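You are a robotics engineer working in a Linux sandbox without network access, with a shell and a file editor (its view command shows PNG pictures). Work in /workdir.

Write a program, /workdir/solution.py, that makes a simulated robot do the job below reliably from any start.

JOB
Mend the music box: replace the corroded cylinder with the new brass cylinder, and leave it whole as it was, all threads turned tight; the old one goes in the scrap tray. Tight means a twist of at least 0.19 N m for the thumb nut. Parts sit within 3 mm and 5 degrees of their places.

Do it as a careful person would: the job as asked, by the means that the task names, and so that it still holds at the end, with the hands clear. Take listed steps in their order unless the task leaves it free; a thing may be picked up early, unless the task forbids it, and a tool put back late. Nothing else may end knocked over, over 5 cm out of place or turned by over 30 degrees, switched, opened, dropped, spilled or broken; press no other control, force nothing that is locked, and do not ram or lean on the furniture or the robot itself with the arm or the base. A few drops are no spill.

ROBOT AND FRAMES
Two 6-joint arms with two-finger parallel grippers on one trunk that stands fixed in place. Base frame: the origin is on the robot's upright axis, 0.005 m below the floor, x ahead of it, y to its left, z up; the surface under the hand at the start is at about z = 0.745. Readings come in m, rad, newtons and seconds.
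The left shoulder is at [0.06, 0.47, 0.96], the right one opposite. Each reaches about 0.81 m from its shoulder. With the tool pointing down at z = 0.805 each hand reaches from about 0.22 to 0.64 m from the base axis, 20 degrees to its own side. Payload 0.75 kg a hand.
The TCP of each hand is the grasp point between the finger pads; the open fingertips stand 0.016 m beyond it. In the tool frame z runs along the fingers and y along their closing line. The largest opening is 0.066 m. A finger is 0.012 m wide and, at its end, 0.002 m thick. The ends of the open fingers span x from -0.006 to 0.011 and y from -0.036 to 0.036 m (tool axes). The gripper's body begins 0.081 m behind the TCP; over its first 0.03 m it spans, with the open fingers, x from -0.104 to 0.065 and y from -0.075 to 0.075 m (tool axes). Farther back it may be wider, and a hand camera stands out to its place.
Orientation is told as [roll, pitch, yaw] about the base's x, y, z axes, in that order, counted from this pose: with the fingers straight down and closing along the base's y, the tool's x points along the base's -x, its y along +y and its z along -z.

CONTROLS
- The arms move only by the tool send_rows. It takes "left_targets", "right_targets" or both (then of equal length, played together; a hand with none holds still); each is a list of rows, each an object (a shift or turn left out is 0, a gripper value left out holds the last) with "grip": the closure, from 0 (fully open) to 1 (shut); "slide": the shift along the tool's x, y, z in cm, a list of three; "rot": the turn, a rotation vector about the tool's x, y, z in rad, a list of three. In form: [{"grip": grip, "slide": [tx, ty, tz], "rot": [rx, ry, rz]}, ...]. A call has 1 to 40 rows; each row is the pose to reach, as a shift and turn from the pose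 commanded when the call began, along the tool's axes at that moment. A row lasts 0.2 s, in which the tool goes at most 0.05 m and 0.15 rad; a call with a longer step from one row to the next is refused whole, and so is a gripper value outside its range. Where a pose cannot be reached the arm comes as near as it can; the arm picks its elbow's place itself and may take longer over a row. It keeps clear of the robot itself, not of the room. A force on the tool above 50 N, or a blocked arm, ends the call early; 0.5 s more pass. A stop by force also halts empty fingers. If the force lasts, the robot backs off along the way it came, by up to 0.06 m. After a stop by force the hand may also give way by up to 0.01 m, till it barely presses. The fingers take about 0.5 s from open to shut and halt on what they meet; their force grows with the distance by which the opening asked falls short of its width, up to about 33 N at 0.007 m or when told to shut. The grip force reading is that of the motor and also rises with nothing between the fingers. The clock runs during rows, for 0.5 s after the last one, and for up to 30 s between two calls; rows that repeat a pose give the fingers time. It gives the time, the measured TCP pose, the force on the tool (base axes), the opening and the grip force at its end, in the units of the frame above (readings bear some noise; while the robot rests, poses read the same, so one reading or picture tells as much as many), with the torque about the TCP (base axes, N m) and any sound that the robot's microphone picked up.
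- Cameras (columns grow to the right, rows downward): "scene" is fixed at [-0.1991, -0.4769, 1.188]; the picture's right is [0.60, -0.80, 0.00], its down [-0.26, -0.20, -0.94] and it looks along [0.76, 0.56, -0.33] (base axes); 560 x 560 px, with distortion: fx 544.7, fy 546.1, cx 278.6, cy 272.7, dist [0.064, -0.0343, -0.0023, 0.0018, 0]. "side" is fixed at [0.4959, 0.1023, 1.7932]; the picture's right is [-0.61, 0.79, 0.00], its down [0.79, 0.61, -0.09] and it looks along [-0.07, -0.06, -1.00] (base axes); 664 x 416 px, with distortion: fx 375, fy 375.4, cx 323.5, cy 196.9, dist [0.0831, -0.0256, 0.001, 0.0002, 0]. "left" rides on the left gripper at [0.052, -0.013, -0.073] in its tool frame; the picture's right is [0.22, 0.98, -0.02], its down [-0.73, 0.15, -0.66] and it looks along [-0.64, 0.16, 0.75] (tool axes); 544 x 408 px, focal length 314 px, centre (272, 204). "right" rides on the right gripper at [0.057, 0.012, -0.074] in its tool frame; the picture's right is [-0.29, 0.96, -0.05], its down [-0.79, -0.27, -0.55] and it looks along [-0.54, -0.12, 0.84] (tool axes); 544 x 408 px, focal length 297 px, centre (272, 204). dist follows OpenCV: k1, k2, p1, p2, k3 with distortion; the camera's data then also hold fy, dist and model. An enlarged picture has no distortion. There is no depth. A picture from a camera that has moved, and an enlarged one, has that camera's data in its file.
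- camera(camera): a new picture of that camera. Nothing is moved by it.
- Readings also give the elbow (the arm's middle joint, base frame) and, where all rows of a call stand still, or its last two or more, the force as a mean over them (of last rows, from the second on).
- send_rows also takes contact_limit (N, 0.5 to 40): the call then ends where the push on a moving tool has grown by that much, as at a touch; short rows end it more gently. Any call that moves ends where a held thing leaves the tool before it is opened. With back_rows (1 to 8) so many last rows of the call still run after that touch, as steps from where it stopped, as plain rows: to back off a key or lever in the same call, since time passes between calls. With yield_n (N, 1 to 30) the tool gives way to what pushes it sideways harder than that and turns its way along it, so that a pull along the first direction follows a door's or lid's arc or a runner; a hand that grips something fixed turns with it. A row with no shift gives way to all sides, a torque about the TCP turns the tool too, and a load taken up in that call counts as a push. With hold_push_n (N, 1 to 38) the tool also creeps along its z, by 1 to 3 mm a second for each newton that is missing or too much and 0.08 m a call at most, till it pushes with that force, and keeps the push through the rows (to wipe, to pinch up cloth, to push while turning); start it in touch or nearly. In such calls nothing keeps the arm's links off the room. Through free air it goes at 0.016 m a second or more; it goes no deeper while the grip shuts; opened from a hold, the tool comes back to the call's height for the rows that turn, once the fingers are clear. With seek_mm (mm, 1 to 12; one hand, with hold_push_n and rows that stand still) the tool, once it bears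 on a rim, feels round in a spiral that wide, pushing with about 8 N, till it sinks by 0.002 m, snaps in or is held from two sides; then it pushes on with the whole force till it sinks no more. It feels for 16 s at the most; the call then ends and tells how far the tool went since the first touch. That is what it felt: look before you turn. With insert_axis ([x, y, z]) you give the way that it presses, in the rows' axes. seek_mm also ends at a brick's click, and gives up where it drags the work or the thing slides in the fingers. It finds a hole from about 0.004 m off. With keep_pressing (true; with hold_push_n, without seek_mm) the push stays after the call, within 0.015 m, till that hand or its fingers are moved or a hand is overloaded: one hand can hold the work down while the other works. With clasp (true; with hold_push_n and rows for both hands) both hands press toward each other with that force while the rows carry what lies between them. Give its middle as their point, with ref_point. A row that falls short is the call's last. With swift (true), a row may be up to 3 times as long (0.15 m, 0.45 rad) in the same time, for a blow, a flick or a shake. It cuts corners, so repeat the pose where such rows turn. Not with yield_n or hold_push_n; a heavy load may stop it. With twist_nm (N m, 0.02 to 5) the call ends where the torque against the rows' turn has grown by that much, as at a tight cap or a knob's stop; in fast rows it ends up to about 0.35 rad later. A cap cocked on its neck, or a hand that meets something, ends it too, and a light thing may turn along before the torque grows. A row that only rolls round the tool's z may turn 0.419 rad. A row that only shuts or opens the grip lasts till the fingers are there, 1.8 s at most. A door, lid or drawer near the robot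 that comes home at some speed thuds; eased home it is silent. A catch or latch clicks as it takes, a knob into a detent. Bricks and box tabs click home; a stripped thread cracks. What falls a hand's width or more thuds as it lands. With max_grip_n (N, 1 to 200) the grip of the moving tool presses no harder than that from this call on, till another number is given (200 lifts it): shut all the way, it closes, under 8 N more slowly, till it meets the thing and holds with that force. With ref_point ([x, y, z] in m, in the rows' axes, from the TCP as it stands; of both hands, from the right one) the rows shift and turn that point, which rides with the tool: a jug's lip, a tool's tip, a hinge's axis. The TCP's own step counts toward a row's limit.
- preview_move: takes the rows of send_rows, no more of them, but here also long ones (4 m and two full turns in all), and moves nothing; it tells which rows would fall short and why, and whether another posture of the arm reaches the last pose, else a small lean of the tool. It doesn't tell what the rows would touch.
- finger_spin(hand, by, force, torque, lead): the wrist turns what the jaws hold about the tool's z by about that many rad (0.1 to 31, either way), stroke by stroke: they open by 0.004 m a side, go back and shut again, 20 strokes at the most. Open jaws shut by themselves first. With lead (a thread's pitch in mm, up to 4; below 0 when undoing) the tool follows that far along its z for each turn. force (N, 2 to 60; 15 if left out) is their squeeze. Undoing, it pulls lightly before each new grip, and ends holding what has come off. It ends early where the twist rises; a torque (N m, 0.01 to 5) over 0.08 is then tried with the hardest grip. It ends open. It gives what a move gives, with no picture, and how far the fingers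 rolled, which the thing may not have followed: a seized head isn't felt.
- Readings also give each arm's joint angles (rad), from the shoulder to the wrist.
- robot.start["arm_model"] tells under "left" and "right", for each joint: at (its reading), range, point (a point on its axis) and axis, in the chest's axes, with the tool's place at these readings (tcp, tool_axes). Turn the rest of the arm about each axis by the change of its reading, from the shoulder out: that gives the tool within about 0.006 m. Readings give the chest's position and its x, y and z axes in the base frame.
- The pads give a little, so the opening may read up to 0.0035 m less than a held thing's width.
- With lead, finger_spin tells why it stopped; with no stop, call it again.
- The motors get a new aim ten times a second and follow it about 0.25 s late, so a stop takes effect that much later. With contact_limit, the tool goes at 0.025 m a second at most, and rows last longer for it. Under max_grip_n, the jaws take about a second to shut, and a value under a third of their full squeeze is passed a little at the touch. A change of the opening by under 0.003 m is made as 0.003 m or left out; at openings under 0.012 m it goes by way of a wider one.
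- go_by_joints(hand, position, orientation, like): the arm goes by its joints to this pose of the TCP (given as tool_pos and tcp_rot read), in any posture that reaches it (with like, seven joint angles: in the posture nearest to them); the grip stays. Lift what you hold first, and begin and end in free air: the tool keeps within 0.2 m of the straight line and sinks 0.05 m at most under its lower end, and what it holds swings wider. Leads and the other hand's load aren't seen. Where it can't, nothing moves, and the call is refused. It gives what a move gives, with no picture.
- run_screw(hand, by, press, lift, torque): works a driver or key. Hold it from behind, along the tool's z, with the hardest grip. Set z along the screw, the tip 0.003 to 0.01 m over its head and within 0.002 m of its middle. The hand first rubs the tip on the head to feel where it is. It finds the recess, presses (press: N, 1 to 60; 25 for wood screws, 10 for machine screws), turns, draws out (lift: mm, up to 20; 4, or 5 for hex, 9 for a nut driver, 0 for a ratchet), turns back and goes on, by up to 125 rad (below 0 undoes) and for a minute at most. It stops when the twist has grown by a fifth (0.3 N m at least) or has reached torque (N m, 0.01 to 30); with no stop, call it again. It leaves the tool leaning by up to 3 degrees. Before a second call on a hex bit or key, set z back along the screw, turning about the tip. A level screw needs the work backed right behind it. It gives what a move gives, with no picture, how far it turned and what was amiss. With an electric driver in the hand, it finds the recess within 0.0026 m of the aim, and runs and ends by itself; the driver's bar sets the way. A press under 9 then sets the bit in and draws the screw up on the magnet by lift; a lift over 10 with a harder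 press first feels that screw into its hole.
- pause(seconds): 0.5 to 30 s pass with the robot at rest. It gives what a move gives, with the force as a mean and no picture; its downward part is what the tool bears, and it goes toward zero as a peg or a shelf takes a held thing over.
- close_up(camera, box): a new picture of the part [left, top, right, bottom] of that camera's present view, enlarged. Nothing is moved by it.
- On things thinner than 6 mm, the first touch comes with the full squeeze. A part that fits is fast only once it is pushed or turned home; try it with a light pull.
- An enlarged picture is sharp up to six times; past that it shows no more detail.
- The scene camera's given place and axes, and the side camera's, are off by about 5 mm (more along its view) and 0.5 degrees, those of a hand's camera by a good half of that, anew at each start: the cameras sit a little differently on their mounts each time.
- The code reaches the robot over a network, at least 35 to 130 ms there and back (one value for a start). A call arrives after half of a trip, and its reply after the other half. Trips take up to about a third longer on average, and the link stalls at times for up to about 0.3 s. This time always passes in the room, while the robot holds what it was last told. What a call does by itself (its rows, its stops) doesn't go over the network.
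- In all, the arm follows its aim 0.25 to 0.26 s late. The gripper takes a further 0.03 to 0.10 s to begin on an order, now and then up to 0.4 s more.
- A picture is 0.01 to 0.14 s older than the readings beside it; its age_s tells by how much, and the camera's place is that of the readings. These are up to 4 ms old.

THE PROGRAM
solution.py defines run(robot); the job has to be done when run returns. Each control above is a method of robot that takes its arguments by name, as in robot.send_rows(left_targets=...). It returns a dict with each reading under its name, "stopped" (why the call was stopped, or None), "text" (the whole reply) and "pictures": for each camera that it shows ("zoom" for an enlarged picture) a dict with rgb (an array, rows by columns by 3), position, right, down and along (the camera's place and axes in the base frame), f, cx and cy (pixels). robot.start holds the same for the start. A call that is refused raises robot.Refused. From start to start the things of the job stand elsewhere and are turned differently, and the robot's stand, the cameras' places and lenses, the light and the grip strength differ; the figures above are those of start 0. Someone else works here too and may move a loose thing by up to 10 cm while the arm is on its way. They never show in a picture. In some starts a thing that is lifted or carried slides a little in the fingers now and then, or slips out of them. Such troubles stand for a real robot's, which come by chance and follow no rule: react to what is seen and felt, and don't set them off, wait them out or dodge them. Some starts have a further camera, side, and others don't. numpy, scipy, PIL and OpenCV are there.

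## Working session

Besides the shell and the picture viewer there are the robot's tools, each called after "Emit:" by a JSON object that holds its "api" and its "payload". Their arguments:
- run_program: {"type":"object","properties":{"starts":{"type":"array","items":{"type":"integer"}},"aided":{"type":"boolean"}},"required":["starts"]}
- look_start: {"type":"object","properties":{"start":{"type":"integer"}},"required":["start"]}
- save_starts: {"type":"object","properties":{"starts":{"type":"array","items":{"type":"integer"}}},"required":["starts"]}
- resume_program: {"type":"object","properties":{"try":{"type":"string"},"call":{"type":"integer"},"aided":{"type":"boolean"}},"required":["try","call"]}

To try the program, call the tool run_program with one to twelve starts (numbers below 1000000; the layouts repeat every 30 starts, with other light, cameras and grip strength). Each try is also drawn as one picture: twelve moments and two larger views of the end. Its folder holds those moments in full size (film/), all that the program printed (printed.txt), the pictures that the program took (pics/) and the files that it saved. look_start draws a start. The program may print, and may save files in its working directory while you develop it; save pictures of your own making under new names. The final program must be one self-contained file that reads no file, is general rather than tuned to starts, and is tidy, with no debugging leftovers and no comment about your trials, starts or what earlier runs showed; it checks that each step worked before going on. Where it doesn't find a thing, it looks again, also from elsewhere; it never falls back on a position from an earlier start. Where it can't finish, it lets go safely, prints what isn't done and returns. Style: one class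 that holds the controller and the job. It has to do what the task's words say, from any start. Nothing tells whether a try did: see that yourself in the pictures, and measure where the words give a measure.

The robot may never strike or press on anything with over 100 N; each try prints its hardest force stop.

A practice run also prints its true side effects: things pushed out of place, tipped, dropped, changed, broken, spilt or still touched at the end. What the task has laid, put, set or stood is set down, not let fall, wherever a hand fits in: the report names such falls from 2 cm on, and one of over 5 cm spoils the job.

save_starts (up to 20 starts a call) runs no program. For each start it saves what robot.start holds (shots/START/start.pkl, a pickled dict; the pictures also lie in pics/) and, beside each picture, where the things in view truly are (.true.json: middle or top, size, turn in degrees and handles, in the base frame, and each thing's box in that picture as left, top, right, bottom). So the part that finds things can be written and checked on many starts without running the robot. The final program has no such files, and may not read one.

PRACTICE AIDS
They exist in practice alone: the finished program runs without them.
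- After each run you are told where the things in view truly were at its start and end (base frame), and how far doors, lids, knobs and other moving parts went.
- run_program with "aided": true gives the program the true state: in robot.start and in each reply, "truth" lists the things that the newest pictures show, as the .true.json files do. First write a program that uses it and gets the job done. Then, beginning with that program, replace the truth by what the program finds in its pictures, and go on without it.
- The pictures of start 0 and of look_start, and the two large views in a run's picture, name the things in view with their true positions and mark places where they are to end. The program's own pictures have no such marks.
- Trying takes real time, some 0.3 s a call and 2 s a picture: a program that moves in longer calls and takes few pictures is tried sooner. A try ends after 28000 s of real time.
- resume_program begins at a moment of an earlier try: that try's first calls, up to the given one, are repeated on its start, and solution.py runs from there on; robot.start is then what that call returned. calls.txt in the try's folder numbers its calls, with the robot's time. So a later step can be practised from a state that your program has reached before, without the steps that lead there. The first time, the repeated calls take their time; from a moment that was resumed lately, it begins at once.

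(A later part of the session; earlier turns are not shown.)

```bash
cd /workdir && cat src/a_geom.py src/b_vision.py
```

```text
"""Mend the music box: swap its corroded cylinder for the brass one.

The hand cameras do the measuring.  Each is first calibrated on its own fingers.  Solid
models of the things are then laid over the pictures, by colour to find them and by their
edges to place them, and every sight of the box refines a model of the arms' own errors.
"""
from types import SimpleNamespace

import cv2
import numpy as np
from numpy.linalg import inv, norm
from scipy.ndimage import distance_transform_edt, map_coordinates
from scipy.spatial import ConvexHull
from scipy.spatial.transform import Rotation

X, Y, Z = np.eye(3)
MM = 0.001
POINTING_DOWN = np.diag([-1.0, 1, -1])
FINGERTIPS = MM * np.array([3.6, 0, 15.5])


# ---------------------------------------------------------------- poses and kinematics

def turn(vector):
    return cv2.Rodrigues(np.asarray(vector, float))[0]


def rotvec(rotation):
    return Rotation.from_matrix(rotation).as_rotvec()


def pose(rotation=np.eye(3), place=(0, 0, 0)):
    matrix = np.eye(4)
    matrix[:3, :3], matrix[:3, 3] = rotation, place
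    return matrix


def shift(vector):
    return pose(place=vector)


def swing(vector, pivot):
    """The turn by a rotation vector about a point."""
    rotation = turn(vector)
    return pose(rotation, pivot - rotation @ pivot)


def apply(matrix, points):
    return np.asarray(points) @ matrix[:3, :3].T + matrix[:3, 3]


def gap(start, end):
    """Shift and rotation vector that lead from one pose to another, in their common axes."""
    return np.r_[end[:3, 3] - start[:3, 3], rotvec(end[:3, :3] @ start[:3, :3].T)]


def moved(start, step):
    return pose(turn(step[3:]) @ start[:3, :3], start[:3, 3] + step[:3])


def heading(vector):
    return np.arctan2(vector[1], vector[0])


def wrap(angle, period=2 * np.pi):
    return (angle + period / 2) % period - period / 2


def forward(arm, angles):
    """Tool pose and Jacobian at these joint angles."""
    chain, axes, points = np.eye(4), [], []
    for axis, point, angle in zip(arm.axes, arm.points, angles - arm.zero):
        axes.append(chain[:3, :3] @ axis)
        points.append(apply(chain, point))
        chain = chain @ swing(axis * angle, point)
    tool = chain @ arm.tool
    return tool, np.c_[np.cross(axes, tool[:3, 3] - points), axes].T


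def inverse(arm, goal):
    """Joint angles for a tool pose, with the elbow up and the wrist not flipped."""
    wrist = goal[:3, 3] - arm.hand_length * goal[:3, 2]
    waist = arm.zero[0] + arm.axes[0, 2] * wrap(heading(wrist - arm.shoulder)
                                                - heading(arm.points[4] - arm.shoulder))
    angles = np.array([waist, 0.5, 1.2, 0, 0, 0])
    for _ in range(20):
        tool, jacobian = forward(arm, angles)
        back = -arm.hand_length * tool[:3, 2]
        error = wrist - tool[:3, 3] - back
        if norm(error) < 1e-5:
            break
        slope = jacobian[:3, :3] + np.cross(jacobian[3:, :3].T, back).T
        angles[:3] += np.clip(np.linalg.solve(slope, error), -0.5, 0.5)
        angles[2] = max(angles[2], 0.1)
    along, (roll_axis, pitch_axis) = goal[:3, 2], jacobian[3:, 3:5].T
    bend = np.cross(pitch_axis, tool[:3, 2])
    angles[3] = np.arctan2(along @ np.cross(roll_axis, bend), along @ bend)
    angles[4] = np.arccos(np.clip(along @ tool[:3, 2], -1, 1))
    tool, jacobian = forward(arm, angles)
    angles[5] = gap(tool, goal)[3:] @ jacobian[3:, 5]
    return angles


def levers(arm, angles):
    """How far the hand rises for each radian of each joint: the lever of its weight there."""
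    tool, jacobian = forward(arm, angles)
    return jacobian[2] + np.cross(jacobian[3:].T, -arm.hand_length / 2 * tool[:3, 2])[:, 2]


def joint_errors(arm, angles, flaws):
    """How far the joints stand from their readings: six offsets and three sags under weight."""
    return flaws[:6] - levers(arm, angles) * [0, flaws[6], flaws[7], flaws[8], flaws[8], 0]


def stretch(arm, goal):
    return norm(goal[:3, 3] - arm.hand_length * goal[:3, 2] - arm.shoulder)


def reachable(arm, goal, reach, pivot=None):
    """The goal, leant about a pivot (the TCP, if none is given) as far as the arm needs."""
    pivot = goal[:3, 3] if pivot is None else pivot
    axis = np.cross(pivot - arm.shoulder, Z)
    for _ in range(20):
        excess = stretch(arm, goal) - reach
        if excess < 1e-5:
            break
        goal = swing(min(excess / arm.hand_length, 0.1) * axis / norm(axis), pivot) @ goal
    return goal


def pinch(place, spin, lean, point=FINGERTIPS):
    """The tool with a point of it at a place, facing the way of spin and leaning that way."""
    return pose(turn(Z * spin) @ turn(-Y * lean) @ POINTING_DOWN, place) @ shift(-point)


def levelled(place):
    return pose(turn(Z * heading(place[:3, 0])), place[:3, 3])


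# ---------------------------------------------------------------- the things, in mm at nominal size

TABLE, WALNUT, BRASS, STEEL, VERDIGRIS, BLACK, BEECH, GREY = range(8)
COLOURS = [(93, 76, 58), (75, 52, 34), (108, 82, 28), (101, 99, 92),
           (80, 109, 81), (42, 41, 38), (120, 90, 56), (72, 70, 66)]


def block(x0, x1, y0, y1, z0, z1, material):
    """A solid is its middle, its half sizes, a flag for each round axis, and its material."""
    low, high = np.array([x0, y0, z0]), np.array([x1, y1, z1])
    return [*(low + high) / 2, *abs(high - low) / 2, 0, 0, 0, material]


def drum(x, y, radius, z0, z1, material):
    return [x, y, (z0 + z1) / 2, radius, radius, (z1 - z0) / 2, 1, 1, 0, material]


def cylinder(material):
    return [[0, 0, 0, half, radius, radius, 0, 1, 1, material]
            for half, radius in ((60, 15), (64, 6), (78, 3))]


def tray(length, width):
    x, y = length / 2, width / 2
    return [block(-x, x, -y, y, 0, 4, GREY),
            *(block(s * x, s * (x - 3), -y, y, 4, 28, GREY) for s in SIDES),
            *(block(-x, x, s * y, s * (y - 3), 4, 28, GREY) for s in SIDES)]


def sized(solids, scale, place=(0, 0, 0)):
    """The solids in metres, at this scale, with their origin at a place given in nominal mm."""
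    solids = np.array(solids, float)
    solids[:, :3] += place
    solids[:, :6] *= scale * MM
    return solids


def bounds(solids):
    return (solids[:, :3] - solids[:, 3:6]).min(0), (solids[:, :3] + solids[:, 3:6]).max(0)


def lattice(*axes):
    return np.stack(np.meshgrid(*axes, indexing="ij"), -1).reshape(-1, len(axes))


SIDES = (-1, 1)
BOX = [block(-119.5, 119.5, -69, 69, 0, 5, WALNUT), block(-115, 115, -64.6, 64.6, 5, 38.5, WALNUT),
       block(-105.4, 105.4, -56.4, 56.4, 38.5, 43.6, BRASS),
       block(-36.2, 36.2, -52.3, -36.3, 43.6, 58, BRASS), block(-36.2, 36.2, -52.3, -15.4, 58, 59.5, STEEL),
       drum(-86, -37.1, 15.9, 43.6, 55.2, BRASS), drum(-86, -37.1, 4.9, 55.2, 59.8, BRASS),
       drum(88, -38, 11.7, 47, 50.5, BRASS), drum(88, -38, 2, 50.5, 57.6, STEEL),
       *(drum(x, -43.9, 2.8, 59.5, 59.8, BLACK) for x in (-26, 0, 26)),
       *(block(s * 65.3, s * 76.8, y0, y1, 43.6, top, BRASS) for s in SIDES
         for y0, y1, top in ((-13, -3.7, 70.8), (-3.7, 3.7, 64), (3.7, 43, 70.8))),
       *(drum(s * 71, 27, 2.5, 70.8, 89.8, STEEL) for s in SIDES)]
BRIDGE = [block(-82, 82, 35.2, 48, 0, 3.6, STEEL), block(-19.3, 19.3, 37, 45.9, 3.6, 19, BLACK),
          *(block(s * 65.3, s * 82, -10.8, 35.2, 0, 3.6, STEEL) for s in SIDES)]
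NUT = [drum(0, 0, 6.8, 0, 8, BRASS), drum(0, 0, 12.7, 8, 20, BRASS), drum(0, 0, 2.9, 19, 20.1, WALNUT)]
HOLDER = [block(-90, 90, -40, 40, 0, 10, BEECH),
          *(block(s * 65.5, s * 76.5, y0, y1, 10, top, BEECH) for s in SIDES
            for y0, y1, top in ((-15.5, -3.8, 39), (-3.8, 3.8, 31), (3.8, 15.5, 39)))]
CYLINDER_SEAT, BRIDGE_SEAT, HOLDER_SEAT = (0, 0, 67), (0, 0, 70.8), (0, 0, 34)
NUT_SEATS = [(s * 71, 27, 74.8) for s in SIDES]

# Where the fingertips take a part: their place on it, the way the tool faces, the width held.
NUT_HOLDS = [((0, 0, 12), 0, 25.4)]
BRIDGE_HOLDS = [((0, 41.5, 9), quarter * np.pi / 2, 38.6 if quarter % 2 else 8.9) for quarter in range(4)]
CYLINDER_HOLDS = [((along, 0, -3.5), spin, 30) for along in (0, -19, 19) for spin in (0, np.pi)]

# One finger in the tool's axes, with the jaws shut: its straight edges and two convex pieces.
FINGER_EDGES = MM * np.array([
    [(8.6, 1.6, 15.5), (18.7, 24.8, -36)], [(8.6, -0.1, 15.5), (-1.35, -0.1, 15.6)],
    [(-1.35, -0.1, 15.6), (-19.5, 5.0, -36)], [(8.6, -0.1, 15.5), (18.4, 5.4, -36)],
    [(2.35, 1.7, -2.1), (9.6, 5.8, -40)], [(2.35, 1.7, -2.1), (-11.15, 5.4, -40)]])
KNUCKLE = [(19.1, 26, -38), (18.8, 5.6, -38), (-20.3, 26, -38), (-20.3, 5.2, -38)]
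FINGER_HULLS = [ConvexHull(MM * np.array(KNUCKLE + rest)).equations for rest in (
    [(8.6, 0, 15.5), (-1.4, 0, 15.5), (8.6, 1.6, 15.5), (-1.4, 1.6, 15.5)],
    [(33, 6, -48), (33, 32, -48), (33, 8, -66), (33, 35, -66), (-30, 8, -70), (-30, 35, -70)])]
# Points on the hand's body, its camera and the roots of its open fingers.
HAND = MM * np.r_[lattice(np.linspace(-104, 65, 9), np.linspace(-75, 75, 9), [-81]),
                  lattice([50, 75], [-30, -10, 10, 30], [-60]),
                  lattice([-20, 0, 20], [-50, -30, 30, 50], [-38]), lattice([-13, 15], [-40, -25, 25, 40], [-18])]


def spaced(length):
    """Evenly spread shares from -1 to 1, about every 2.5 mm of this length."""
    count = max(1, round(length / (2.5 * MM)))
    return (2 * np.arange(count)[:, None] + 1) / count - 1


def edge_points(solids, eye):
    """Points and tangents on the solids' edges and on their outlines as seen from the eye."""
    points, tangents = [], []
    for middle, half, curved in zip(solids[:, :3], solids[:, 3:6], solids[:, 6:9]):
        for index in np.flatnonzero(curved == 0):
            axis, u, v = np.roll(np.eye(3), -index, 0)
            lines = (u + v, u - v, v - u, -u - v)
            if curved.any():
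                angle = np.pi * spaced(2 * np.pi * (half @ u + 2 * MM))
                for side in SIDES:
                    points.append(middle + half * (side * axis + np.cos(angle) * u + np.sin(angle) * v))
                    tangents.append(np.cos(angle) * v - np.sin(angle) * u)
                out = (eye - middle) / half * curved
                lines = [(out + side * np.sqrt(out @ out - 1) * np.cross(axis, out)) / (out @ out)
                         for side in SIDES if out @ out > 1]
            share = spaced(2 * half[index])
            for line in lines:
                points.append(middle + half * (line + share * axis))
                tangents.append(axis + 0 * share)
    return np.concatenate(points), np.concatenate(tangents)


def cast(solids, eye, rays, grow=0.0):
    """For each ray: how many of its lengths away it meets a solid, which material, which face."""
    half, curved = np.maximum(solids[:, 3:6] + grow, 1e-5), solids[:, 6:9]
    origin, way = (eye - solids[:, :3]) / half, rays[:, None] / half + 1e-12
    a = (way * way * curved).sum(2) + 1e-18
    b = (way * (origin * curved)).sum(2)
    square = b * b - a * ((origin * origin * curved).sum(1) - 1)
    root = np.sqrt(np.maximum(square, 0))
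    entries = np.dstack([(-np.sign(way) - origin) / way, (-b - root) / a])
    near = entries.max(2)
    far = np.minimum(((np.sign(way) - origin) / way).min(2), (root - b) / a)
    near[(square < 0) | (near > far) | (near < 0)] = np.inf
    first = np.arange(len(rays)), near.argmin(1)
    met = np.isfinite(near[first])
    return (near[first], np.where(met, solids[first[1], 9], TABLE).astype(int),
            np.where(met, entries[first].argmax(1), -1))


# ---------------------------------------------------------------- pictures

def tones(rgb):
    """Log brightness, red against green and yellow against blue: their steps ignore the light."""
    mix = np.float32([[1 / 3, 1, 0.5], [1 / 3, -1, 0.5], [1 / 3, 0, -1]])
    return np.log(np.asarray(rgb, np.float32) + 10) @ mix


TONES = tones(COLOURS)


def camera_pose(picture):
    axes = np.array([picture["right"], picture["down"], picture["along"]]).T
    return pose(Rotation.from_matrix(axes).as_matrix(), picture["position"])


def make_view(picture, mount, opening):
    """A hand camera's picture.  Its blockers are (solids, pose) pairs that may hide what is sought."""
    image = tones(cv2.GaussianBlur(np.asarray(picture["rgb"], np.float32), (0, 0), 0.8))
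    return SimpleNamespace(image=image, size=np.array(image.shape[1::-1]), focal=picture["f"],
                           centre=np.array([picture["cx"], picture["cy"]]) - 0.5,
                           mount=mount, opening=opening, blockers=[])


def project(view, points):
    return points[..., :2] / np.maximum(points[..., 2:], 1e-3) * view.focal + view.centre


def rays_at(view, pixels):
    return np.concatenate([(pixels - view.centre) / view.focal, np.ones_like(pixels[..., :1])], -1)


def sample(image, pixels):
    return cv2.remap(image, pixels.astype(np.float32), None, cv2.INTER_LINEAR,
                     borderMode=cv2.BORDER_REPLICATE)


def in_sight(view, points, margin=0.7 * MM):
    """Which points (camera axes) are in the picture and hidden by neither finger nor blocker."""
    pixels = project(view, points)
    seen = (points[:, 2] > 0.01) & (pixels > 3).all(1) & (pixels < view.size - 4).all(1)
    for side in SIDES:
        eye = view.mount[:3, 3] * [1, side, 1] - Y * view.opening / 2
        rays = points @ view.mount[:3, :3].T * [1, side, 1]
        for hull in FINGER_HULLS:
            slope = rays @ hull[:, :3].T + 1e-15
            at = (margin - hull[:, 3] - hull[:, :3] @ eye) / slope
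            seen &= np.where(slope < 0, at, 0).max(1, initial=0) > np.where(slope > 0, at, 1).min(1, initial=1)
    for solids, place in view.blockers:
        seen &= cast(solids, inv(place)[:3, 3], points @ place[:3, :3], margin)[0] > 1
    return seen


def across(view, place, points, tangents):
    """Pixels of edge points, the edges' normals there, and how many pixels each stands for."""
    pixels = project(view, apply(place, points))
    along = project(view, apply(place, points + 2.5 * MM * tangents)) - pixels
    length = norm(along, axis=1) + 1e-9
    return pixels, along[:, ::-1] * [1, -1] / length[:, None], length


def visible_edges(view, place, solids):
    """Edge points that the view shows: points, normals, expected steps in tone, weights."""
    eye = inv(place)[:3, 3]
    points, tangents = edge_points(solids, eye)
    seen = np.flatnonzero(in_sight(view, apply(place, points)))
    seen = seen[cast(solids, eye, points[seen] - eye, -0.05 * MM)[0] > 0.999]
    pixels, normals, length = across(view, place, points[seen], tangents[seen])
    depth, material, face = zip(*(cast(solids, eye, rays_at(view, pixels + 0.7 * side * normals) @ place[:3, :3])
                                  for side in SIDES))
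    jump = abs(np.minimum(depth[0], 9) - np.minimum(depth[1], 9)) > 4 * MM
    weight = np.max([1.0 * (material[0] != material[1]), 0.7 * jump, 0.25 * (face[0] != face[1])], 0)
    keep = weight > 0
    return (points[seen][keep], normals[keep], (TONES[material[1]] - TONES[material[0]])[keep],
            (weight * np.minimum(length / 4, 1))[keep])


def finger_edges(view, place, lines):
    """The same for the fingers' own edges."""
    ways = lines[:, 1] - lines[:, 0]
    shares = np.linspace(0.12, 0.9, 14)[:, None, None]
    points = (lines[:, 0] + shares * ways).reshape(-1, 3) + Y * view.opening / 2
    tangents = np.tile(ways, (len(shares), 1))
    points, tangents = np.r_[points, points * [1, -1, 1]], np.r_[tangents, tangents * [1, -1, 1]]
    pixels, normals, _ = across(view, place, points, tangents)
    keep = ((pixels > 5) & (pixels < view.size - 5)).all(1)
    return points[keep], normals[keep], 0 * points[keep], np.ones(keep.sum())


def edge_candidates(view, pixels, normals, steps, radius):
    """The three likeliest edges along each normal: their offsets and how much to believe them."""
    offsets = np.arange(-radius - 2, radius + 3)
    line = pixels[:, None] + offsets[:, None] * normals[:, None]
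    aside = normals[:, None, ::-1] * [1, -1]
    profile = sum(sample(view.image, line + by * aside) for by in (-1.5, 0, 1.5)) / 3
    slope = np.sqrt((profile[:, 2:] - profile[:, :-2]) ** 2 @ [1, 1, 0.6])
    before, here, after = slope[:, :-2], slope[:, 1:-1], slope[:, 2:]
    expected = norm(steps[:, 1:], axis=1, keepdims=True)
    found = np.einsum("nkc,nc->nk", (profile[:, 4:] - profile[:, :-4])[..., 1:], steps[:, 1:])
    trust = np.minimum(expected / 0.4, 1)
    hue = 0.6 * (1 - trust) + trust * np.clip(0.15 + 2.5 * found / (expected ** 2 + 1e-6), 0.05, 1)
    belief = here ** 2 / (here ** 2 + 0.06 ** 2) * ((here >= before) & (here > after)) * hue
    peaks = offsets[2:-2] + (before - after) / 2 / np.minimum(before - 2 * here + after, -1e-6)
    best = np.argsort(-belief, 1)[:, :3]
    return np.take_along_axis(peaks, best, 1), np.take_along_axis(belief, best, 1)


def align(views, model, guess, doubt, radii=(12, 7, 5, 4), edges=visible_edges):
    """Lay a model's edges on those of pictures from one camera place.

    doubt is how far the guess may be off: three shifts and three turns in the model's axes.
    Gives the model's pose in the camera's axes, the share and amount of its edges that were
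    met, and how firmly they pin the six freedoms.
    """
    place, stiffness = guess, np.diag(10 / np.square(doubt))
    for radius in radii:
        found = []
        for view in views:
            points, normals, steps, weights = edges(view, place, model)
            if len(points):
                spots = apply(place, points)
                found.append((points, normals, weights, spots[:, :2] / spots[:, 2:], 0 * weights + view.focal,
                              *edge_candidates(view, project(view, spots), normals, steps, radius)))
        if sum(len(each[0]) for each in found) < 15:
            return SimpleNamespace(place=guess, share=0.0, amount=0.0, firmness=0 * stiffness)
        points, normals, weights, start, focal, offsets, beliefs = map(np.concatenate, zip(*found))
        for blur in np.geomspace(radius / 2, radius / 5, 4):
            spots = apply(place, points)
            flat = spots[:, :2] / spots[:, 2:]
            errors = offsets - (focal * ((flat - start) * normals).sum(1))[:, None]
            shares = beliefs * np.exp(-0.5 * np.minimum((errors / blur) ** 2, 50))
            total = shares.sum(1)
            met, error = weights * total / (total + 0.25), (shares * errors).sum(1) / (total + 1e-30)
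            slope = np.c_[normals, -(normals * flat).sum(1)] * (focal / spots[:, 2])[:, None] @ place[:3, :3]
            slope = np.c_[slope, np.cross(points, slope)] / blur
            strayed, firmness = gap(np.eye(4), inv(guess) @ place), slope.T * met @ slope
            step = np.linalg.solve(firmness + stiffness, slope.T @ (met * error / blur) - stiffness @ strayed)
            place = place @ pose(turn(step[3:]), step[:3])
    return SimpleNamespace(place=place, share=met.sum() / weights.sum(), amount=met.sum(), firmness=firmness / 10)


def calibrate_mount(views, mount):
    """The camera's true place on the hand, from pictures of the fingers at several openings."""
    place, score = inv(mount), 0
    grid = MM * lattice(range(-11, 12), range(-11, 12), range(-20, 21, 2))
    for view in views:
        soft = cv2.GaussianBlur(view.image, (0, 0), 2)
        points, normals, _, _ = finger_edges(view, place, FINGER_EDGES)
        pixels = project(view, apply(place, points) + grid[:, None])
        step = norm(sample(soft, pixels + 2 * normals) - sample(soft, pixels - 2 * normals), axis=2)
        score = score + (step / (step + 0.15)).mean(1)
    match = align(views, FINGER_EDGES, shift(grid[score.argmax()]) @ place,
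                  [0.02] * 3 + [0.005] * 3, (7, 5, 3, 3), finger_edges)
    return inv(match.place), match.share


def colour_map(view, blur=2):
    """The softened tones, with a fourth layer that is 0 where fingers or blockers cover them."""
    grid = np.stack(np.meshgrid(*(np.arange(0, count, 4) + 1.5 for count in view.size)), -1)
    clear = in_sight(view, rays_at(view, grid.reshape(-1, 2)), 1.5 * MM).reshape(grid.shape[:2])
    return np.dstack([cv2.GaussianBlur(view.image, (0, 0), blur),
                      cv2.resize(clear.astype(np.float32), tuple(view.size))])


def colour_patch(solids, place, count=400, margin=0.015):
    """Points spread over a thing and the ground round it as the camera sees them, and their tones."""
    eye = inv(place)[:3, 3]
    low, high = bounds(solids)
    spread = (np.arange(count)[:, None] * [0.8191725, 0.6710436, 0.5497005] + 0.5) % 1
    rays = (low + high) / 2 + (spread - 0.5) * ((high - low) * [1, 1, 0.6] + 2 * margin) - eye
    depth, material, _ = cast(solids, eye, rays)
    return eye + rays * np.where(np.isfinite(depth), depth, 1)[:, None], TONES[material]


def likeness(view, colours, patch, places):
    """How well the picture's colours agree with a patch at each of many poses: 1 at best."""
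    points, expected = patch
    spots = np.float32(points) @ np.float32(places[:, :3, :3]).transpose(0, 2, 1) + np.float32(places[:, None, :3, 3])
    seen = sample(colours, project(view, spots))
    clear, gain = seen[..., 3], np.float32([0.25, 1.3, 1])
    a, b, count = seen[..., :3] * gain * seen[..., 3:], expected * gain, clear.sum(1) + 1e-3
    sum_a, sum_b = a.sum(1), clear @ b
    shared = np.einsum("knc,nc->k", a, b) - (sum_a * sum_b).sum(1) / count
    spread = (np.einsum("knc,knc->k", a, seen[..., :3] * gain) + clear @ (b * b).sum(1)
              - (sum_a ** 2 + sum_b ** 2).sum(1) / count)
    return 2 * shared / (spread + 0.2 * b.var(0).sum() * len(b))


def drift(view, colours, solids, place, doubt):
    """Let a pose wander to where the colours agree best."""
    chance, doubt = np.random.default_rng(0), np.array(doubt, float)
    for round_ in range(8):
        if round_ % 3 == 0:
            patch = colour_patch(solids, place)
        steps = chance.normal(size=(300, 6)) * doubt
        steps[0] = 0
        trials = np.tile(np.eye(4), (len(steps), 1, 1))
        trials[:, :3, :3], trials[:, :3, 3] = Rotation.from_rotvec(steps[:, 3:]).as_matrix(), steps[:, :3]
        scores = likeness(view, colours, patch, place @ trials)
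        step = steps[np.argsort(-scores)[:5]].mean(0)
        place = place @ pose(turn(step[3:]), step[:3])
        doubt *= [0.65] * 3 + [0.75] * 3
    return place, scores.max()


def search(view, solids, places, count=3):
    """The few distinct poses (camera axes) among many (base frame) at which the colours agree best."""
    places = np.float32(view.place) @ np.float32(places)
    places = places[in_sight(view, places[:, :3, 3])]
    if not len(places):
        return []
    colours, patch = colour_map(view, 3), colour_patch(solids, pose(POINTING_DOWN, Z), 200)
    scores = np.concatenate([likeness(view, colours, patch, some)
                             for some in np.array_split(places, len(places) // 2000 + 1)])
    found = []
    for _ in range(count):
        best = places[scores.argmax()].astype(float)
        found.append(drift(view, colours, solids, best, [6 * MM] * 3 + [0.01, 0.01, 0.1]))
        scores[(norm(places[:, :3, 3] - best[:3, 3], axis=1) < 0.04) & (places[:, :3, 0] @ best[:3, 0] > 0.8)] = -1
    return found
```

```bash
cd /workdir && sed -n 1,400p src/c_ctrl.py
```

```text
# ---------------------------------------------------------------- the robot at work

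FULL_OPENING = 0.066
EASY_STRETCH, LONG_STRETCH, FULL_STRETCH = 0.55, 0.575, 0.601     # shoulder to wrist
CRUISE = 0.17                      # height of the TCP over the table on the way
JOINTS = [0, 1, 3, 4, 5, 6]        # the third reading belongs to no joint
SAG = np.array([0, 0.04, 0.02, 0.1, 0.1, 0])
POSE_PLAY = np.array([0.3 * MM] * 3 + [0.004, 0.004, 0.002])
JOINT_EASE = np.array([0.008, 0.008, 0.008, 0.03, 0.03, 0.03])
NUT_SPINS = (0, -0.6, 0.6, -1.2, 1.2)
SNUG, ENOUGH, TIGHT = 0.14, 0.25, 0.33     # N m on a nut: it bears, it is surely tight, the aim

GRID_STEP, GRID_SHAPE = 0.01, (70, 130)
TABLE_GRID = lattice(*map(range, GRID_SHAPE)) * GRID_STEP + [0.12, -0.645]

# The estimate: for each arm nine flaws and the tool's play, then the box's x, y, z, yaw and scale.
ARM_DOUBT = [0.012, 0.02, 0.03, 0.03, 0.04, 0.03, 0.03, 0.05, 0.05] + [0.6 * MM] * 3
BOX_STATE, SCALE = slice(24, 28), 28


class Trouble(Exception):
    """A step did not work."""


class MusicBoxRepair:
    def __init__(self, robot):
        self.robot = robot
        self.readings = robot.start
        self.left, self.right = self.arms = [self.make_arm("left", 1, 0), self.make_arm("right", -1, 12)]
        self.estimate = np.r_[np.zeros(28), 1.0]
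        self.covariance = np.diag(np.square(ARM_DOUBT * 2 + [0.1, 0.1, 0.02, 1, 0.05]))
        self.old = self.make_thing("corroded cylinder", cylinder(VERDIGRIS), CYLINDER_SEAT, CYLINDER_HOLDS)
        self.new = self.make_thing("brass cylinder", cylinder(BRASS), CYLINDER_SEAT, CYLINDER_HOLDS)
        self.bridge = self.make_thing("bridge", BRIDGE, BRIDGE_SEAT, BRIDGE_HOLDS)
        self.nuts = [self.make_thing(f"{which} thumb nut", NUT, seat, NUT_HOLDS)
                     for which, seat in zip(("left", "right"), NUT_SEATS)]
        self.holder, self.tray = self.make_thing("holder", HOLDER), self.make_thing("scrap tray", tray(210, 110))
        self.things = [self.old, self.new, self.bridge, *self.nuts, self.holder, self.tray]
        for part in (self.old, self.bridge, *self.nuts):
            part.seated, part.pose = True, np.eye(4)
        self.bare = self.pale = None

    def make_arm(self, name, side, first):
        start = self.robot.start
        model = start["arm_model"][name]
        chest = pose(np.array(start["chest axes"]).T, start["chest position"])
        points, axes = apply(chest, model["point"])[JOINTS], np.array(model["axis"])[JOINTS] @ chest[:3, :3].T
        tool = chest @ pose(Rotation.from_matrix(np.array(model["tool_axes"]).T).as_matrix(), model["tcp"])
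        arm = SimpleNamespace(name=name, side=side, points=points, axes=axes / norm(axes, axis=1)[:, None],
                              zero=np.array(model["at"])[JOINTS], limits=np.array(model["range"])[JOINTS],
                              tool=tool, shoulder=points[1], hand_length=norm(tool[:3, 3] - points[4]),
                              flaws=slice(first, first + 9), play=slice(first + 9, first + 12),
                              load=None, held_width=0, parked=False)
        arm.command = self.read_pose(arm)
        arm.mount = inv(arm.command) @ camera_pose(start["pictures"][name])
        return arm

    @staticmethod
    def make_thing(name, model, seat=None, holds=()):
        """A thing's pose counts from the tool that holds it, else from its seat, else from the base."""
        return SimpleNamespace(name=name, model=model, seat=seat, holds=holds, seated=False, pose=None)

    # ------------------------------------------------------------ what is known

    @property
    def scale(self):
        return self.estimate[SCALE]

    @property
    def table(self):
        return self.estimate[BOX_STATE][2]

    def box_pose(self, estimate=None):
        *place, yaw = (self.estimate if estimate is None else estimate)[BOX_STATE]
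        return pose(turn(Z * yaw), place)

    def seat_pose(self, part):
        return self.box_pose() @ shift(np.array(part.seat) * self.scale * MM)

    def bearer(self, thing):
        return next((arm for arm in self.arms if arm.load is thing), None)

    def frame(self, thing):
        if self.bearer(thing):
            return self.tool_pose(self.bearer(thing))
        return self.seat_pose(thing) if thing.seated else np.eye(4)

    def where(self, thing):
        return self.frame(thing) @ thing.pose

    def reassign(self, part, arm=None, seated=False):
        """Note that a part is now in this arm's hand, or in its seat, or loose."""
        place = self.where(part)
        for each in self.arms:
            each.load = part if each is arm else None
        part.seated = seated
        part.pose = inv(self.frame(part)) @ place

    def solids(self, thing):
        return sized(thing.model, 1 if thing is self.tray else self.scale)

    def box_solids(self, without=None):
        return np.concatenate([sized(BOX, self.scale)] + [
            sized(part.model, self.scale, part.seat + Z * part.pose[2, 3] / self.scale / MM)
            for part in self.things if part.seated and part is not without])

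    def surroundings(self, without=None):
        """Solids and pose of the box and of all else that is known to stand on the table."""
        return [(self.box_solids(without), self.box_pose())] + [
            (self.solids(thing), thing.pose) for thing in self.things
            if not (thing is without or thing.pose is None or thing.seated or self.bearer(thing))]

    def reading(self, arm, name):
        return np.array(self.readings[f"{arm.name}_{name}"])

    def angles(self, arm):
        return self.reading(arm, "joint angles")[JOINTS]

    def opening(self, arm):
        return float(self.reading(arm, "gripper_width"))

    def read_pose(self, arm):
        rotation = Rotation.from_euler("xyz", self.reading(arm, "tcp_rot")).as_matrix()
        return pose(rotation @ POINTING_DOWN, self.reading(arm, "tool_pos"))

    def tool_pose(self, arm, estimate=None):
        """Where the tool truly is."""
        estimate, angles = self.estimate if estimate is None else estimate, self.angles(arm)
        bent = forward(arm, angles + joint_errors(arm, angles, estimate[arm.flaws]))[0]
        return shift(estimate[arm.play]) @ bent @ inv(forward(arm, angles)[0]) @ self.read_pose(arm)

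    def height(self, arm):
        return self.tool_pose(arm)[2, 3]

    def motor_angles(self, arm, goal):
        """What the joints read when the tool truly is at the goal."""
        angles = inverse(arm, shift(-self.estimate[arm.play]) @ reachable(arm, goal, FULL_STRETCH - 3 * MM))
        return angles - joint_errors(arm, angles, self.estimate[arm.flaws])

    # ------------------------------------------------------------ moving

    def send(self, arm, commands, opening=None, rows_each=1):
        """Play commanded poses, in as many rows as their steps need."""
        path = []
        for start, end in zip([arm.command] + commands, commands):
            step = gap(start, end)
            count = int(np.ceil(max(rows_each, norm(step[:3]) / 0.045, norm(step[3:]) / 0.145)))
            path += [moved(start, step * (row + 1) / count) for row in range(count)]
        jaws = {} if opening is None else {"grip": float(np.clip(1 - opening / FULL_OPENING, 0, 1))}
        for first in range(0, len(path), 20):
            steps = [gap(np.eye(4), inv(arm.command) @ command) for command in path[first:first + 20]]
            rows = [{"slide": (100 * step[:3]).tolist(), "rot": step[3:].tolist(), **jaws} for step in steps]
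            self.readings = self.robot.send_rows(**{f"{arm.name}_targets": rows})
            arm.command, arm.parked = path[:first + 20][-1], False
            if self.readings["stopped"] or "out of reach" in self.readings["text"]:
                arm.command = self.read_pose(arm)
                raise Trouble(self.readings["stopped"] or f"the {arm.name} arm can't reach")

    def go_by_joints(self, arm, command):
        like = np.insert(inverse(arm, command), 2, 0)
        self.readings = self.robot.go_by_joints(
            hand=arm.name, position=command[:3, 3].tolist(), like=like.tolist(),
            orientation=Rotation.from_matrix(command[:3, :3] @ POINTING_DOWN).as_euler("xyz").tolist())
        arm.command = command

    def park(self, arm):
        if not arm.parked:
            self.climb(arm)
            self.go_by_joints(arm, pose(POINTING_DOWN, arm.shoulder + [0.27, 0.05 * arm.side, 0.1]))
            arm.parked = True

    @staticmethod
    def leads(arm, angles):
        """How far a joint's aim has to lead it against its weight, and against its friction."""
        weight = SAG * levers(arm, angles)
        return weight, 0.003 + 0.55 * abs(weight)

    def follow(self, arm, path, opening=None):
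        """Go through true poses, one a row, with the aims leading as the joints need."""
        commands, before, way = [], self.angles(arm), 0
        for goal in path:
            angles = self.motor_angles(arm, goal)
            weight, friction = self.leads(arm, angles)
            before, way = angles, np.clip(way + (angles - before) / 0.002, -1, 1)
            commands.append(reachable(arm, forward(arm, angles + weight + way * friction)[0], FULL_STRETCH))
        self.send(arm, commands, opening)

    def travel(self, arm, goal, pace=0.03, opening=None):
        """Go to a true pose on a straight line, turning the way that the joints allow."""
        here, count = self.tool_pose(arm), 3
        start, end = inverse(arm, here), inverse(arm, reachable(arm, goal, FULL_STRETCH))
        while True:
            shares = np.linspace(0, 1, count + 1)
            path = [reachable(arm, pose(forward(arm, start + share * (end - start))[0][:3, :3],
                                        (1 - share) * here[:3, 3] + share * goal[:3, 3]), FULL_STRETCH)
                    for share in shares - np.sin(2 * np.pi * shares) / 10]
            steps = np.array([gap(a, b) for a, b in zip(path, path[1:])])
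            haste = max(norm(steps[:, :3], axis=1).max() / pace, norm(steps[:, 3:], axis=1).max() / 0.12)
            if haste <= 1:
                return self.follow(arm, path[1:], opening)
            count = int(np.ceil(count * haste))

    def climb(self, arm):
        lack = self.table + CRUISE - self.height(arm)
        if lack > 0.015:
            self.travel(arm, shift(Z * lack) @ self.tool_pose(arm), 0.015)

    def fly(self, arm, goal, opening=None, alone=True):
        """Go to a goal over the top of everything, with the other arm out of the way."""
        if alone:
            self.park(self.left if arm is self.right else self.right)
        self.climb(arm)
        drop = max(0, self.table + CRUISE - goal[2, 3])
        self.travel(arm, reachable(arm, shift(Z * drop) @ goal, LONG_STRETCH), opening=opening)
        self.travel(arm, goal, 0.015)

    def grip(self, arm, opening):
        self.send(arm, [arm.command], opening)

    def nudge(self, arm, error, rows=2):
        """Take out a small error of the tool's pose, mostly with the wrist, which sticks least.

        Each joint's aim keeps the lead that it has built up against friction while the joint
        is to go on that way, and drops it otherwise, so that the arm does not creep afterwards.
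        """
        angles = self.angles(arm)
        slope = forward(arm, angles)[1] / POSE_PLAY[:, None]
        lack = np.linalg.solve(slope.T @ slope + np.diag(JOINT_EASE ** -2), slope.T @ (error / POSE_PLAY))
        weight, friction = self.leads(arm, angles)
        lead, way = inverse(arm, arm.command) - angles - weight, np.sign(lack)
        lead = np.where(abs(lack) > 0.0012, lack + way * np.clip(way * lead, 0.6 * friction, friction + 0.025),
                        np.clip(lead, -0.4 * friction, 0.4 * friction))
        self.send(arm, [reachable(arm, forward(arm, angles + weight + lead)[0], FULL_STRETCH)], rows_each=rows)

    def relax(self, arm):
        self.nudge(arm, np.zeros(6), rows=1)

    def settle(self, arm, goal, tolerance=0.7 * MM):
        """Close in on a nearby goal."""
        for n in range(20):
            error = gap(self.tool_pose(arm), goal)
            if n == 0: first = error.copy()  # DBG
            patience = 1 + n / 12
            error[2:] *= abs(error[2:]) / patience > [1.3 * MM, 0.012, 0.012, 0.007]
            if norm(error[:2]) / patience < tolerance and not error[2:].any():
                break
            self.nudge(arm, 0.8 * error)
        print('   settle', n, F(first), '->', F(gap(self.tool_pose(arm), goal)))  # DBG

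    def lower(self, arm, goal, stride=2.5 * MM):
        """Feel the way down to a goal.  Tells whether something bore the hand up before."""
        held = -4 * MM
        for _ in range(60):
            error = gap(self.tool_pose(arm), goal)
            if error[2] > -0.7 * MM:
                return False
            before, asked = self.height(arm), min(stride, max(-error[2], 1.5 * MM))
            self.nudge(arm, np.r_[0.7 * error[:2], -asked, 0.4 * error[3:]])
            sunk = before - self.height(arm)
            held = held + asked - sunk if sunk < 0.6 * asked else 0
            print('      lower', F(gap(self.tool_pose(arm), goal)), 'held %.1f' % (held / MM), self.reading(arm, 'contact_force'))  # DBG
            if held > (3 * MM if self.reading(arm, "contact_force")[2] > 8 else 8 * MM):
                break
        return True

    # ------------------------------------------------------------ looking

    def look(self, arm):
        view = make_view(self.robot.camera(camera=arm.name)["pictures"][arm.name], arm.mount, self.opening(arm))
        view.arm, view.place = arm, self.to_camera(arm)
        return view

    def to_camera(self, arm, estimate=None):
        return inv(self.tool_pose(arm, estimate) @ arm.mount)

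    def calibrate_camera(self, arm):
        views = []
        for opening in (0.018, 0.04, FULL_OPENING):
            self.grip(arm, opening)
            views.append(self.look(arm))
        arm.mount, quality = calibrate_mount(views, arm.mount)
        print('mount', arm.name, arm.mount[:3, 3], quality)  # DBG

    def forget(self, states, doubt):
        self.covariance[states, :] = self.covariance[:, states] = 0
        self.covariance[states, states] = np.diag(np.square(doubt))

    def box_was_touched(self):
        self.covariance[BOX_STATE, BOX_STATE] += np.diag(np.square([3 * MM, 3 * MM, 0, 0.04]))

    def learn(self, arm, match):
        """Kalman update from a sight of the box."""
        def surprise(estimate):
            seen = pose(match.place[:3, :3], match.place[:3, 3] * estimate[SCALE] / self.scale)
            return gap(np.eye(4), inv(self.to_camera(arm, estimate) @ self.box_pose(estimate)) @ seen)

        self.estimate[arm.play] = 0
        self.forget(arm.play, ARM_DOUBT[9:])
        error = surprise(self.estimate)
        slope = np.array([error - surprise(self.estimate + nudge) for nudge in 1e-5 * np.eye(29)]).T / 1e-5
        wobble = 0.005 * np.c_[np.cross(inv(arm.mount @ match.place)[:3, 3], np.eye(3)), np.eye(3)]
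        spread = (slope @ self.covariance @ slope.T + wobble.T @ wobble + inv(match.firmness + np.eye(6)))
        gain = self.covariance @ slope.T @ inv(spread)
        self.estimate = self.estimate + gain @ error
        self.covariance = self.covariance - gain @ spread @ gain.T
        print('   learn', arm.name, 'q %.2f n %d' % (match.share, match.amount), F(error), 'chi %.1f' % np.sqrt(error @ inv(spread) @ error), self.estimate[24:].round(4))  # DBG

    def hide_others(self, view, thing=None):
        """Tell the view what may stand in front of a thing, or of the box if none is given."""
        others = self.surroundings(thing)[:1] if thing else []
        others += [(self.solids(arm.load), self.where(arm.load)) for arm in self.arms
                   if arm.load and arm.load is not thing]
        view.blockers = [(solids, view.place @ place) for solids, place in others]

    def see_box(self, view, wide=False):
        self.hide_others(view)
        solids, guess = self.box_solids(), view.place @ self.box_pose()
        match = align([view], solids, guess, [0.02] * 3 + [0.02, 0.02, 0.1])
        if wide or match.share < 0.45:
            guess, _ = drift(view, colour_map(view), solids, guess, [0.015] * 3 + [0.06] * 3)
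            match = max(match, align([view], solids, guess, [0.02] * 3 + [0.1] * 3), key=lambda each: each.share)
        dump(view, 'box', solids, view.place @ self.box_pose(), match)  # DBG
        if match.share < 0.35 or match.amount < 25:
            print('   BOX LOST q %.2f n %d' % (match.share, match.amount))  # DBG
            raise Trouble("the music box isn't in sight")
        self.learn(view.arm, match)
        view.place = self.to_camera(view.arm)

    def see(self, view, thing, doubt, wide=False):
        """Measure a thing near where it is believed to be.  Tells whether it is there."""
        self.hide_others(view, thing)
        frame, solids = view.place @ self.frame(thing), self.solids(thing)
        match = align([view], solids, frame @ thing.pose, doubt)
        if wide or match.share < 0.4:
            guess, _ = drift(view, colour_map(view), solids, frame @ thing.pose, doubt)
            match = max(match, align([view], solids, guess, doubt), key=lambda each: each.share)
        dump(view, thing.name, solids, frame @ thing.pose, match)  # DBG
        print('   see', thing.name, 'q %.2f n %d' % (match.share, match.amount), F(gap(np.eye(4), inv(frame @ thing.pose) @ match.place)))  # DBG
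        if match.share < 0.3 or match.amount < 6:
            return False
        thing.pose = inv(frame) @ match.place
        return True

    def overlook(self, arm, centre, distance, spin, lean=0.2):
        """A view of a place from this far, in the half of the picture that the fingers leave free."""
        point = arm.mount[:3, 3] + distance * np.array([-0.36, 0, 0.93])
        self.fly(arm, reachable(arm, pinch(centre, spin, lean, point), LONG_STRETCH, centre),
                 None if arm.load else FULL_OPENING)
        return self.look(arm)

    def survey(self):
        """Views of the whole table from high up."""
        views = []
        for arm in self.arms:
            for lean in (0, 0.4):
                self.fly(arm, pinch(arm.shoulder * [1, 0.45, 1] + [0.17 + 0.25 * lean, 0, 0.12], 0, lean),
                         None if arm.load else FULL_OPENING)
                views.append(self.look(arm))
        return views

    def study_box(self, arm):
        """Look at the box from three sides, which also shows this arm's errors."""
        for distance, spin in ((0.26, 0), (0.2, -0.7), (0.2, 0.7)):
            centre = apply(self.box_pose(), 0.06 * Z)
            self.see_box(self.overlook(arm, centre, distance, heading(centre - arm.shoulder) + spin), wide=True)

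    def locate(self, arm, thing):
        """Look at a thing from above, with its length across the picture."""
        place, (low, high) = self.where(thing), bounds(self.solids(thing))
        centre = apply(place, (low + high) / 2)
        spin = heading(centre - arm.shoulder)
        if thing not in self.nuts:
            spin += wrap(heading(place[:3, 1]) - spin, np.pi)
        view = self.overlook(arm, centre, max(0.16, 1.1 * (high - low)[0]), spin, 0)
        if thing.seated:
            self.box_was_touched()
            self.see_box(view)
        doubt = [3 * MM] * 3 + [0.02] * 3 if thing.seated else [0.012, 0.012, 0.005, 0.015, 0.015, 0.08]
        if not self.see(view, thing, doubt, wide=not thing.seated):
            raise Trouble(f"the {thing.name} isn't in sight")

    def map_table(self, views):
        """Mark on the table's grid what is bare wood, and what is paper standing on it."""
        points = np.c_[TABLE_GRID, np.full(len(TABLE_GRID), self.table)]
        votes = np.zeros((2, len(points)))
        for view in views:
            view.blockers = [(solids, view.place @ place) for solids, place in self.surroundings()]
            spots = apply(view.place, points)
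            seen = in_sight(view, spots, 3 * MM)
            tone = sample(cv2.GaussianBlur(view.image, (0, 0), 2), project(view, spots)[None])[0]
            beside = seen & (self.room(points) < 0.04)
            if beside.sum() > 20:
                odd = tone - np.median(tone[beside], 0)
                wood = norm(odd / [1.0, 0.12, 0.18], axis=1) < 1
                votes += seen * (2 * np.array([wood, ~wood & (odd[:, 0] > 0.35)]) - 1)
        self.bare, self.pale = votes > 0
        dump_map(self, views)  # DBG
```

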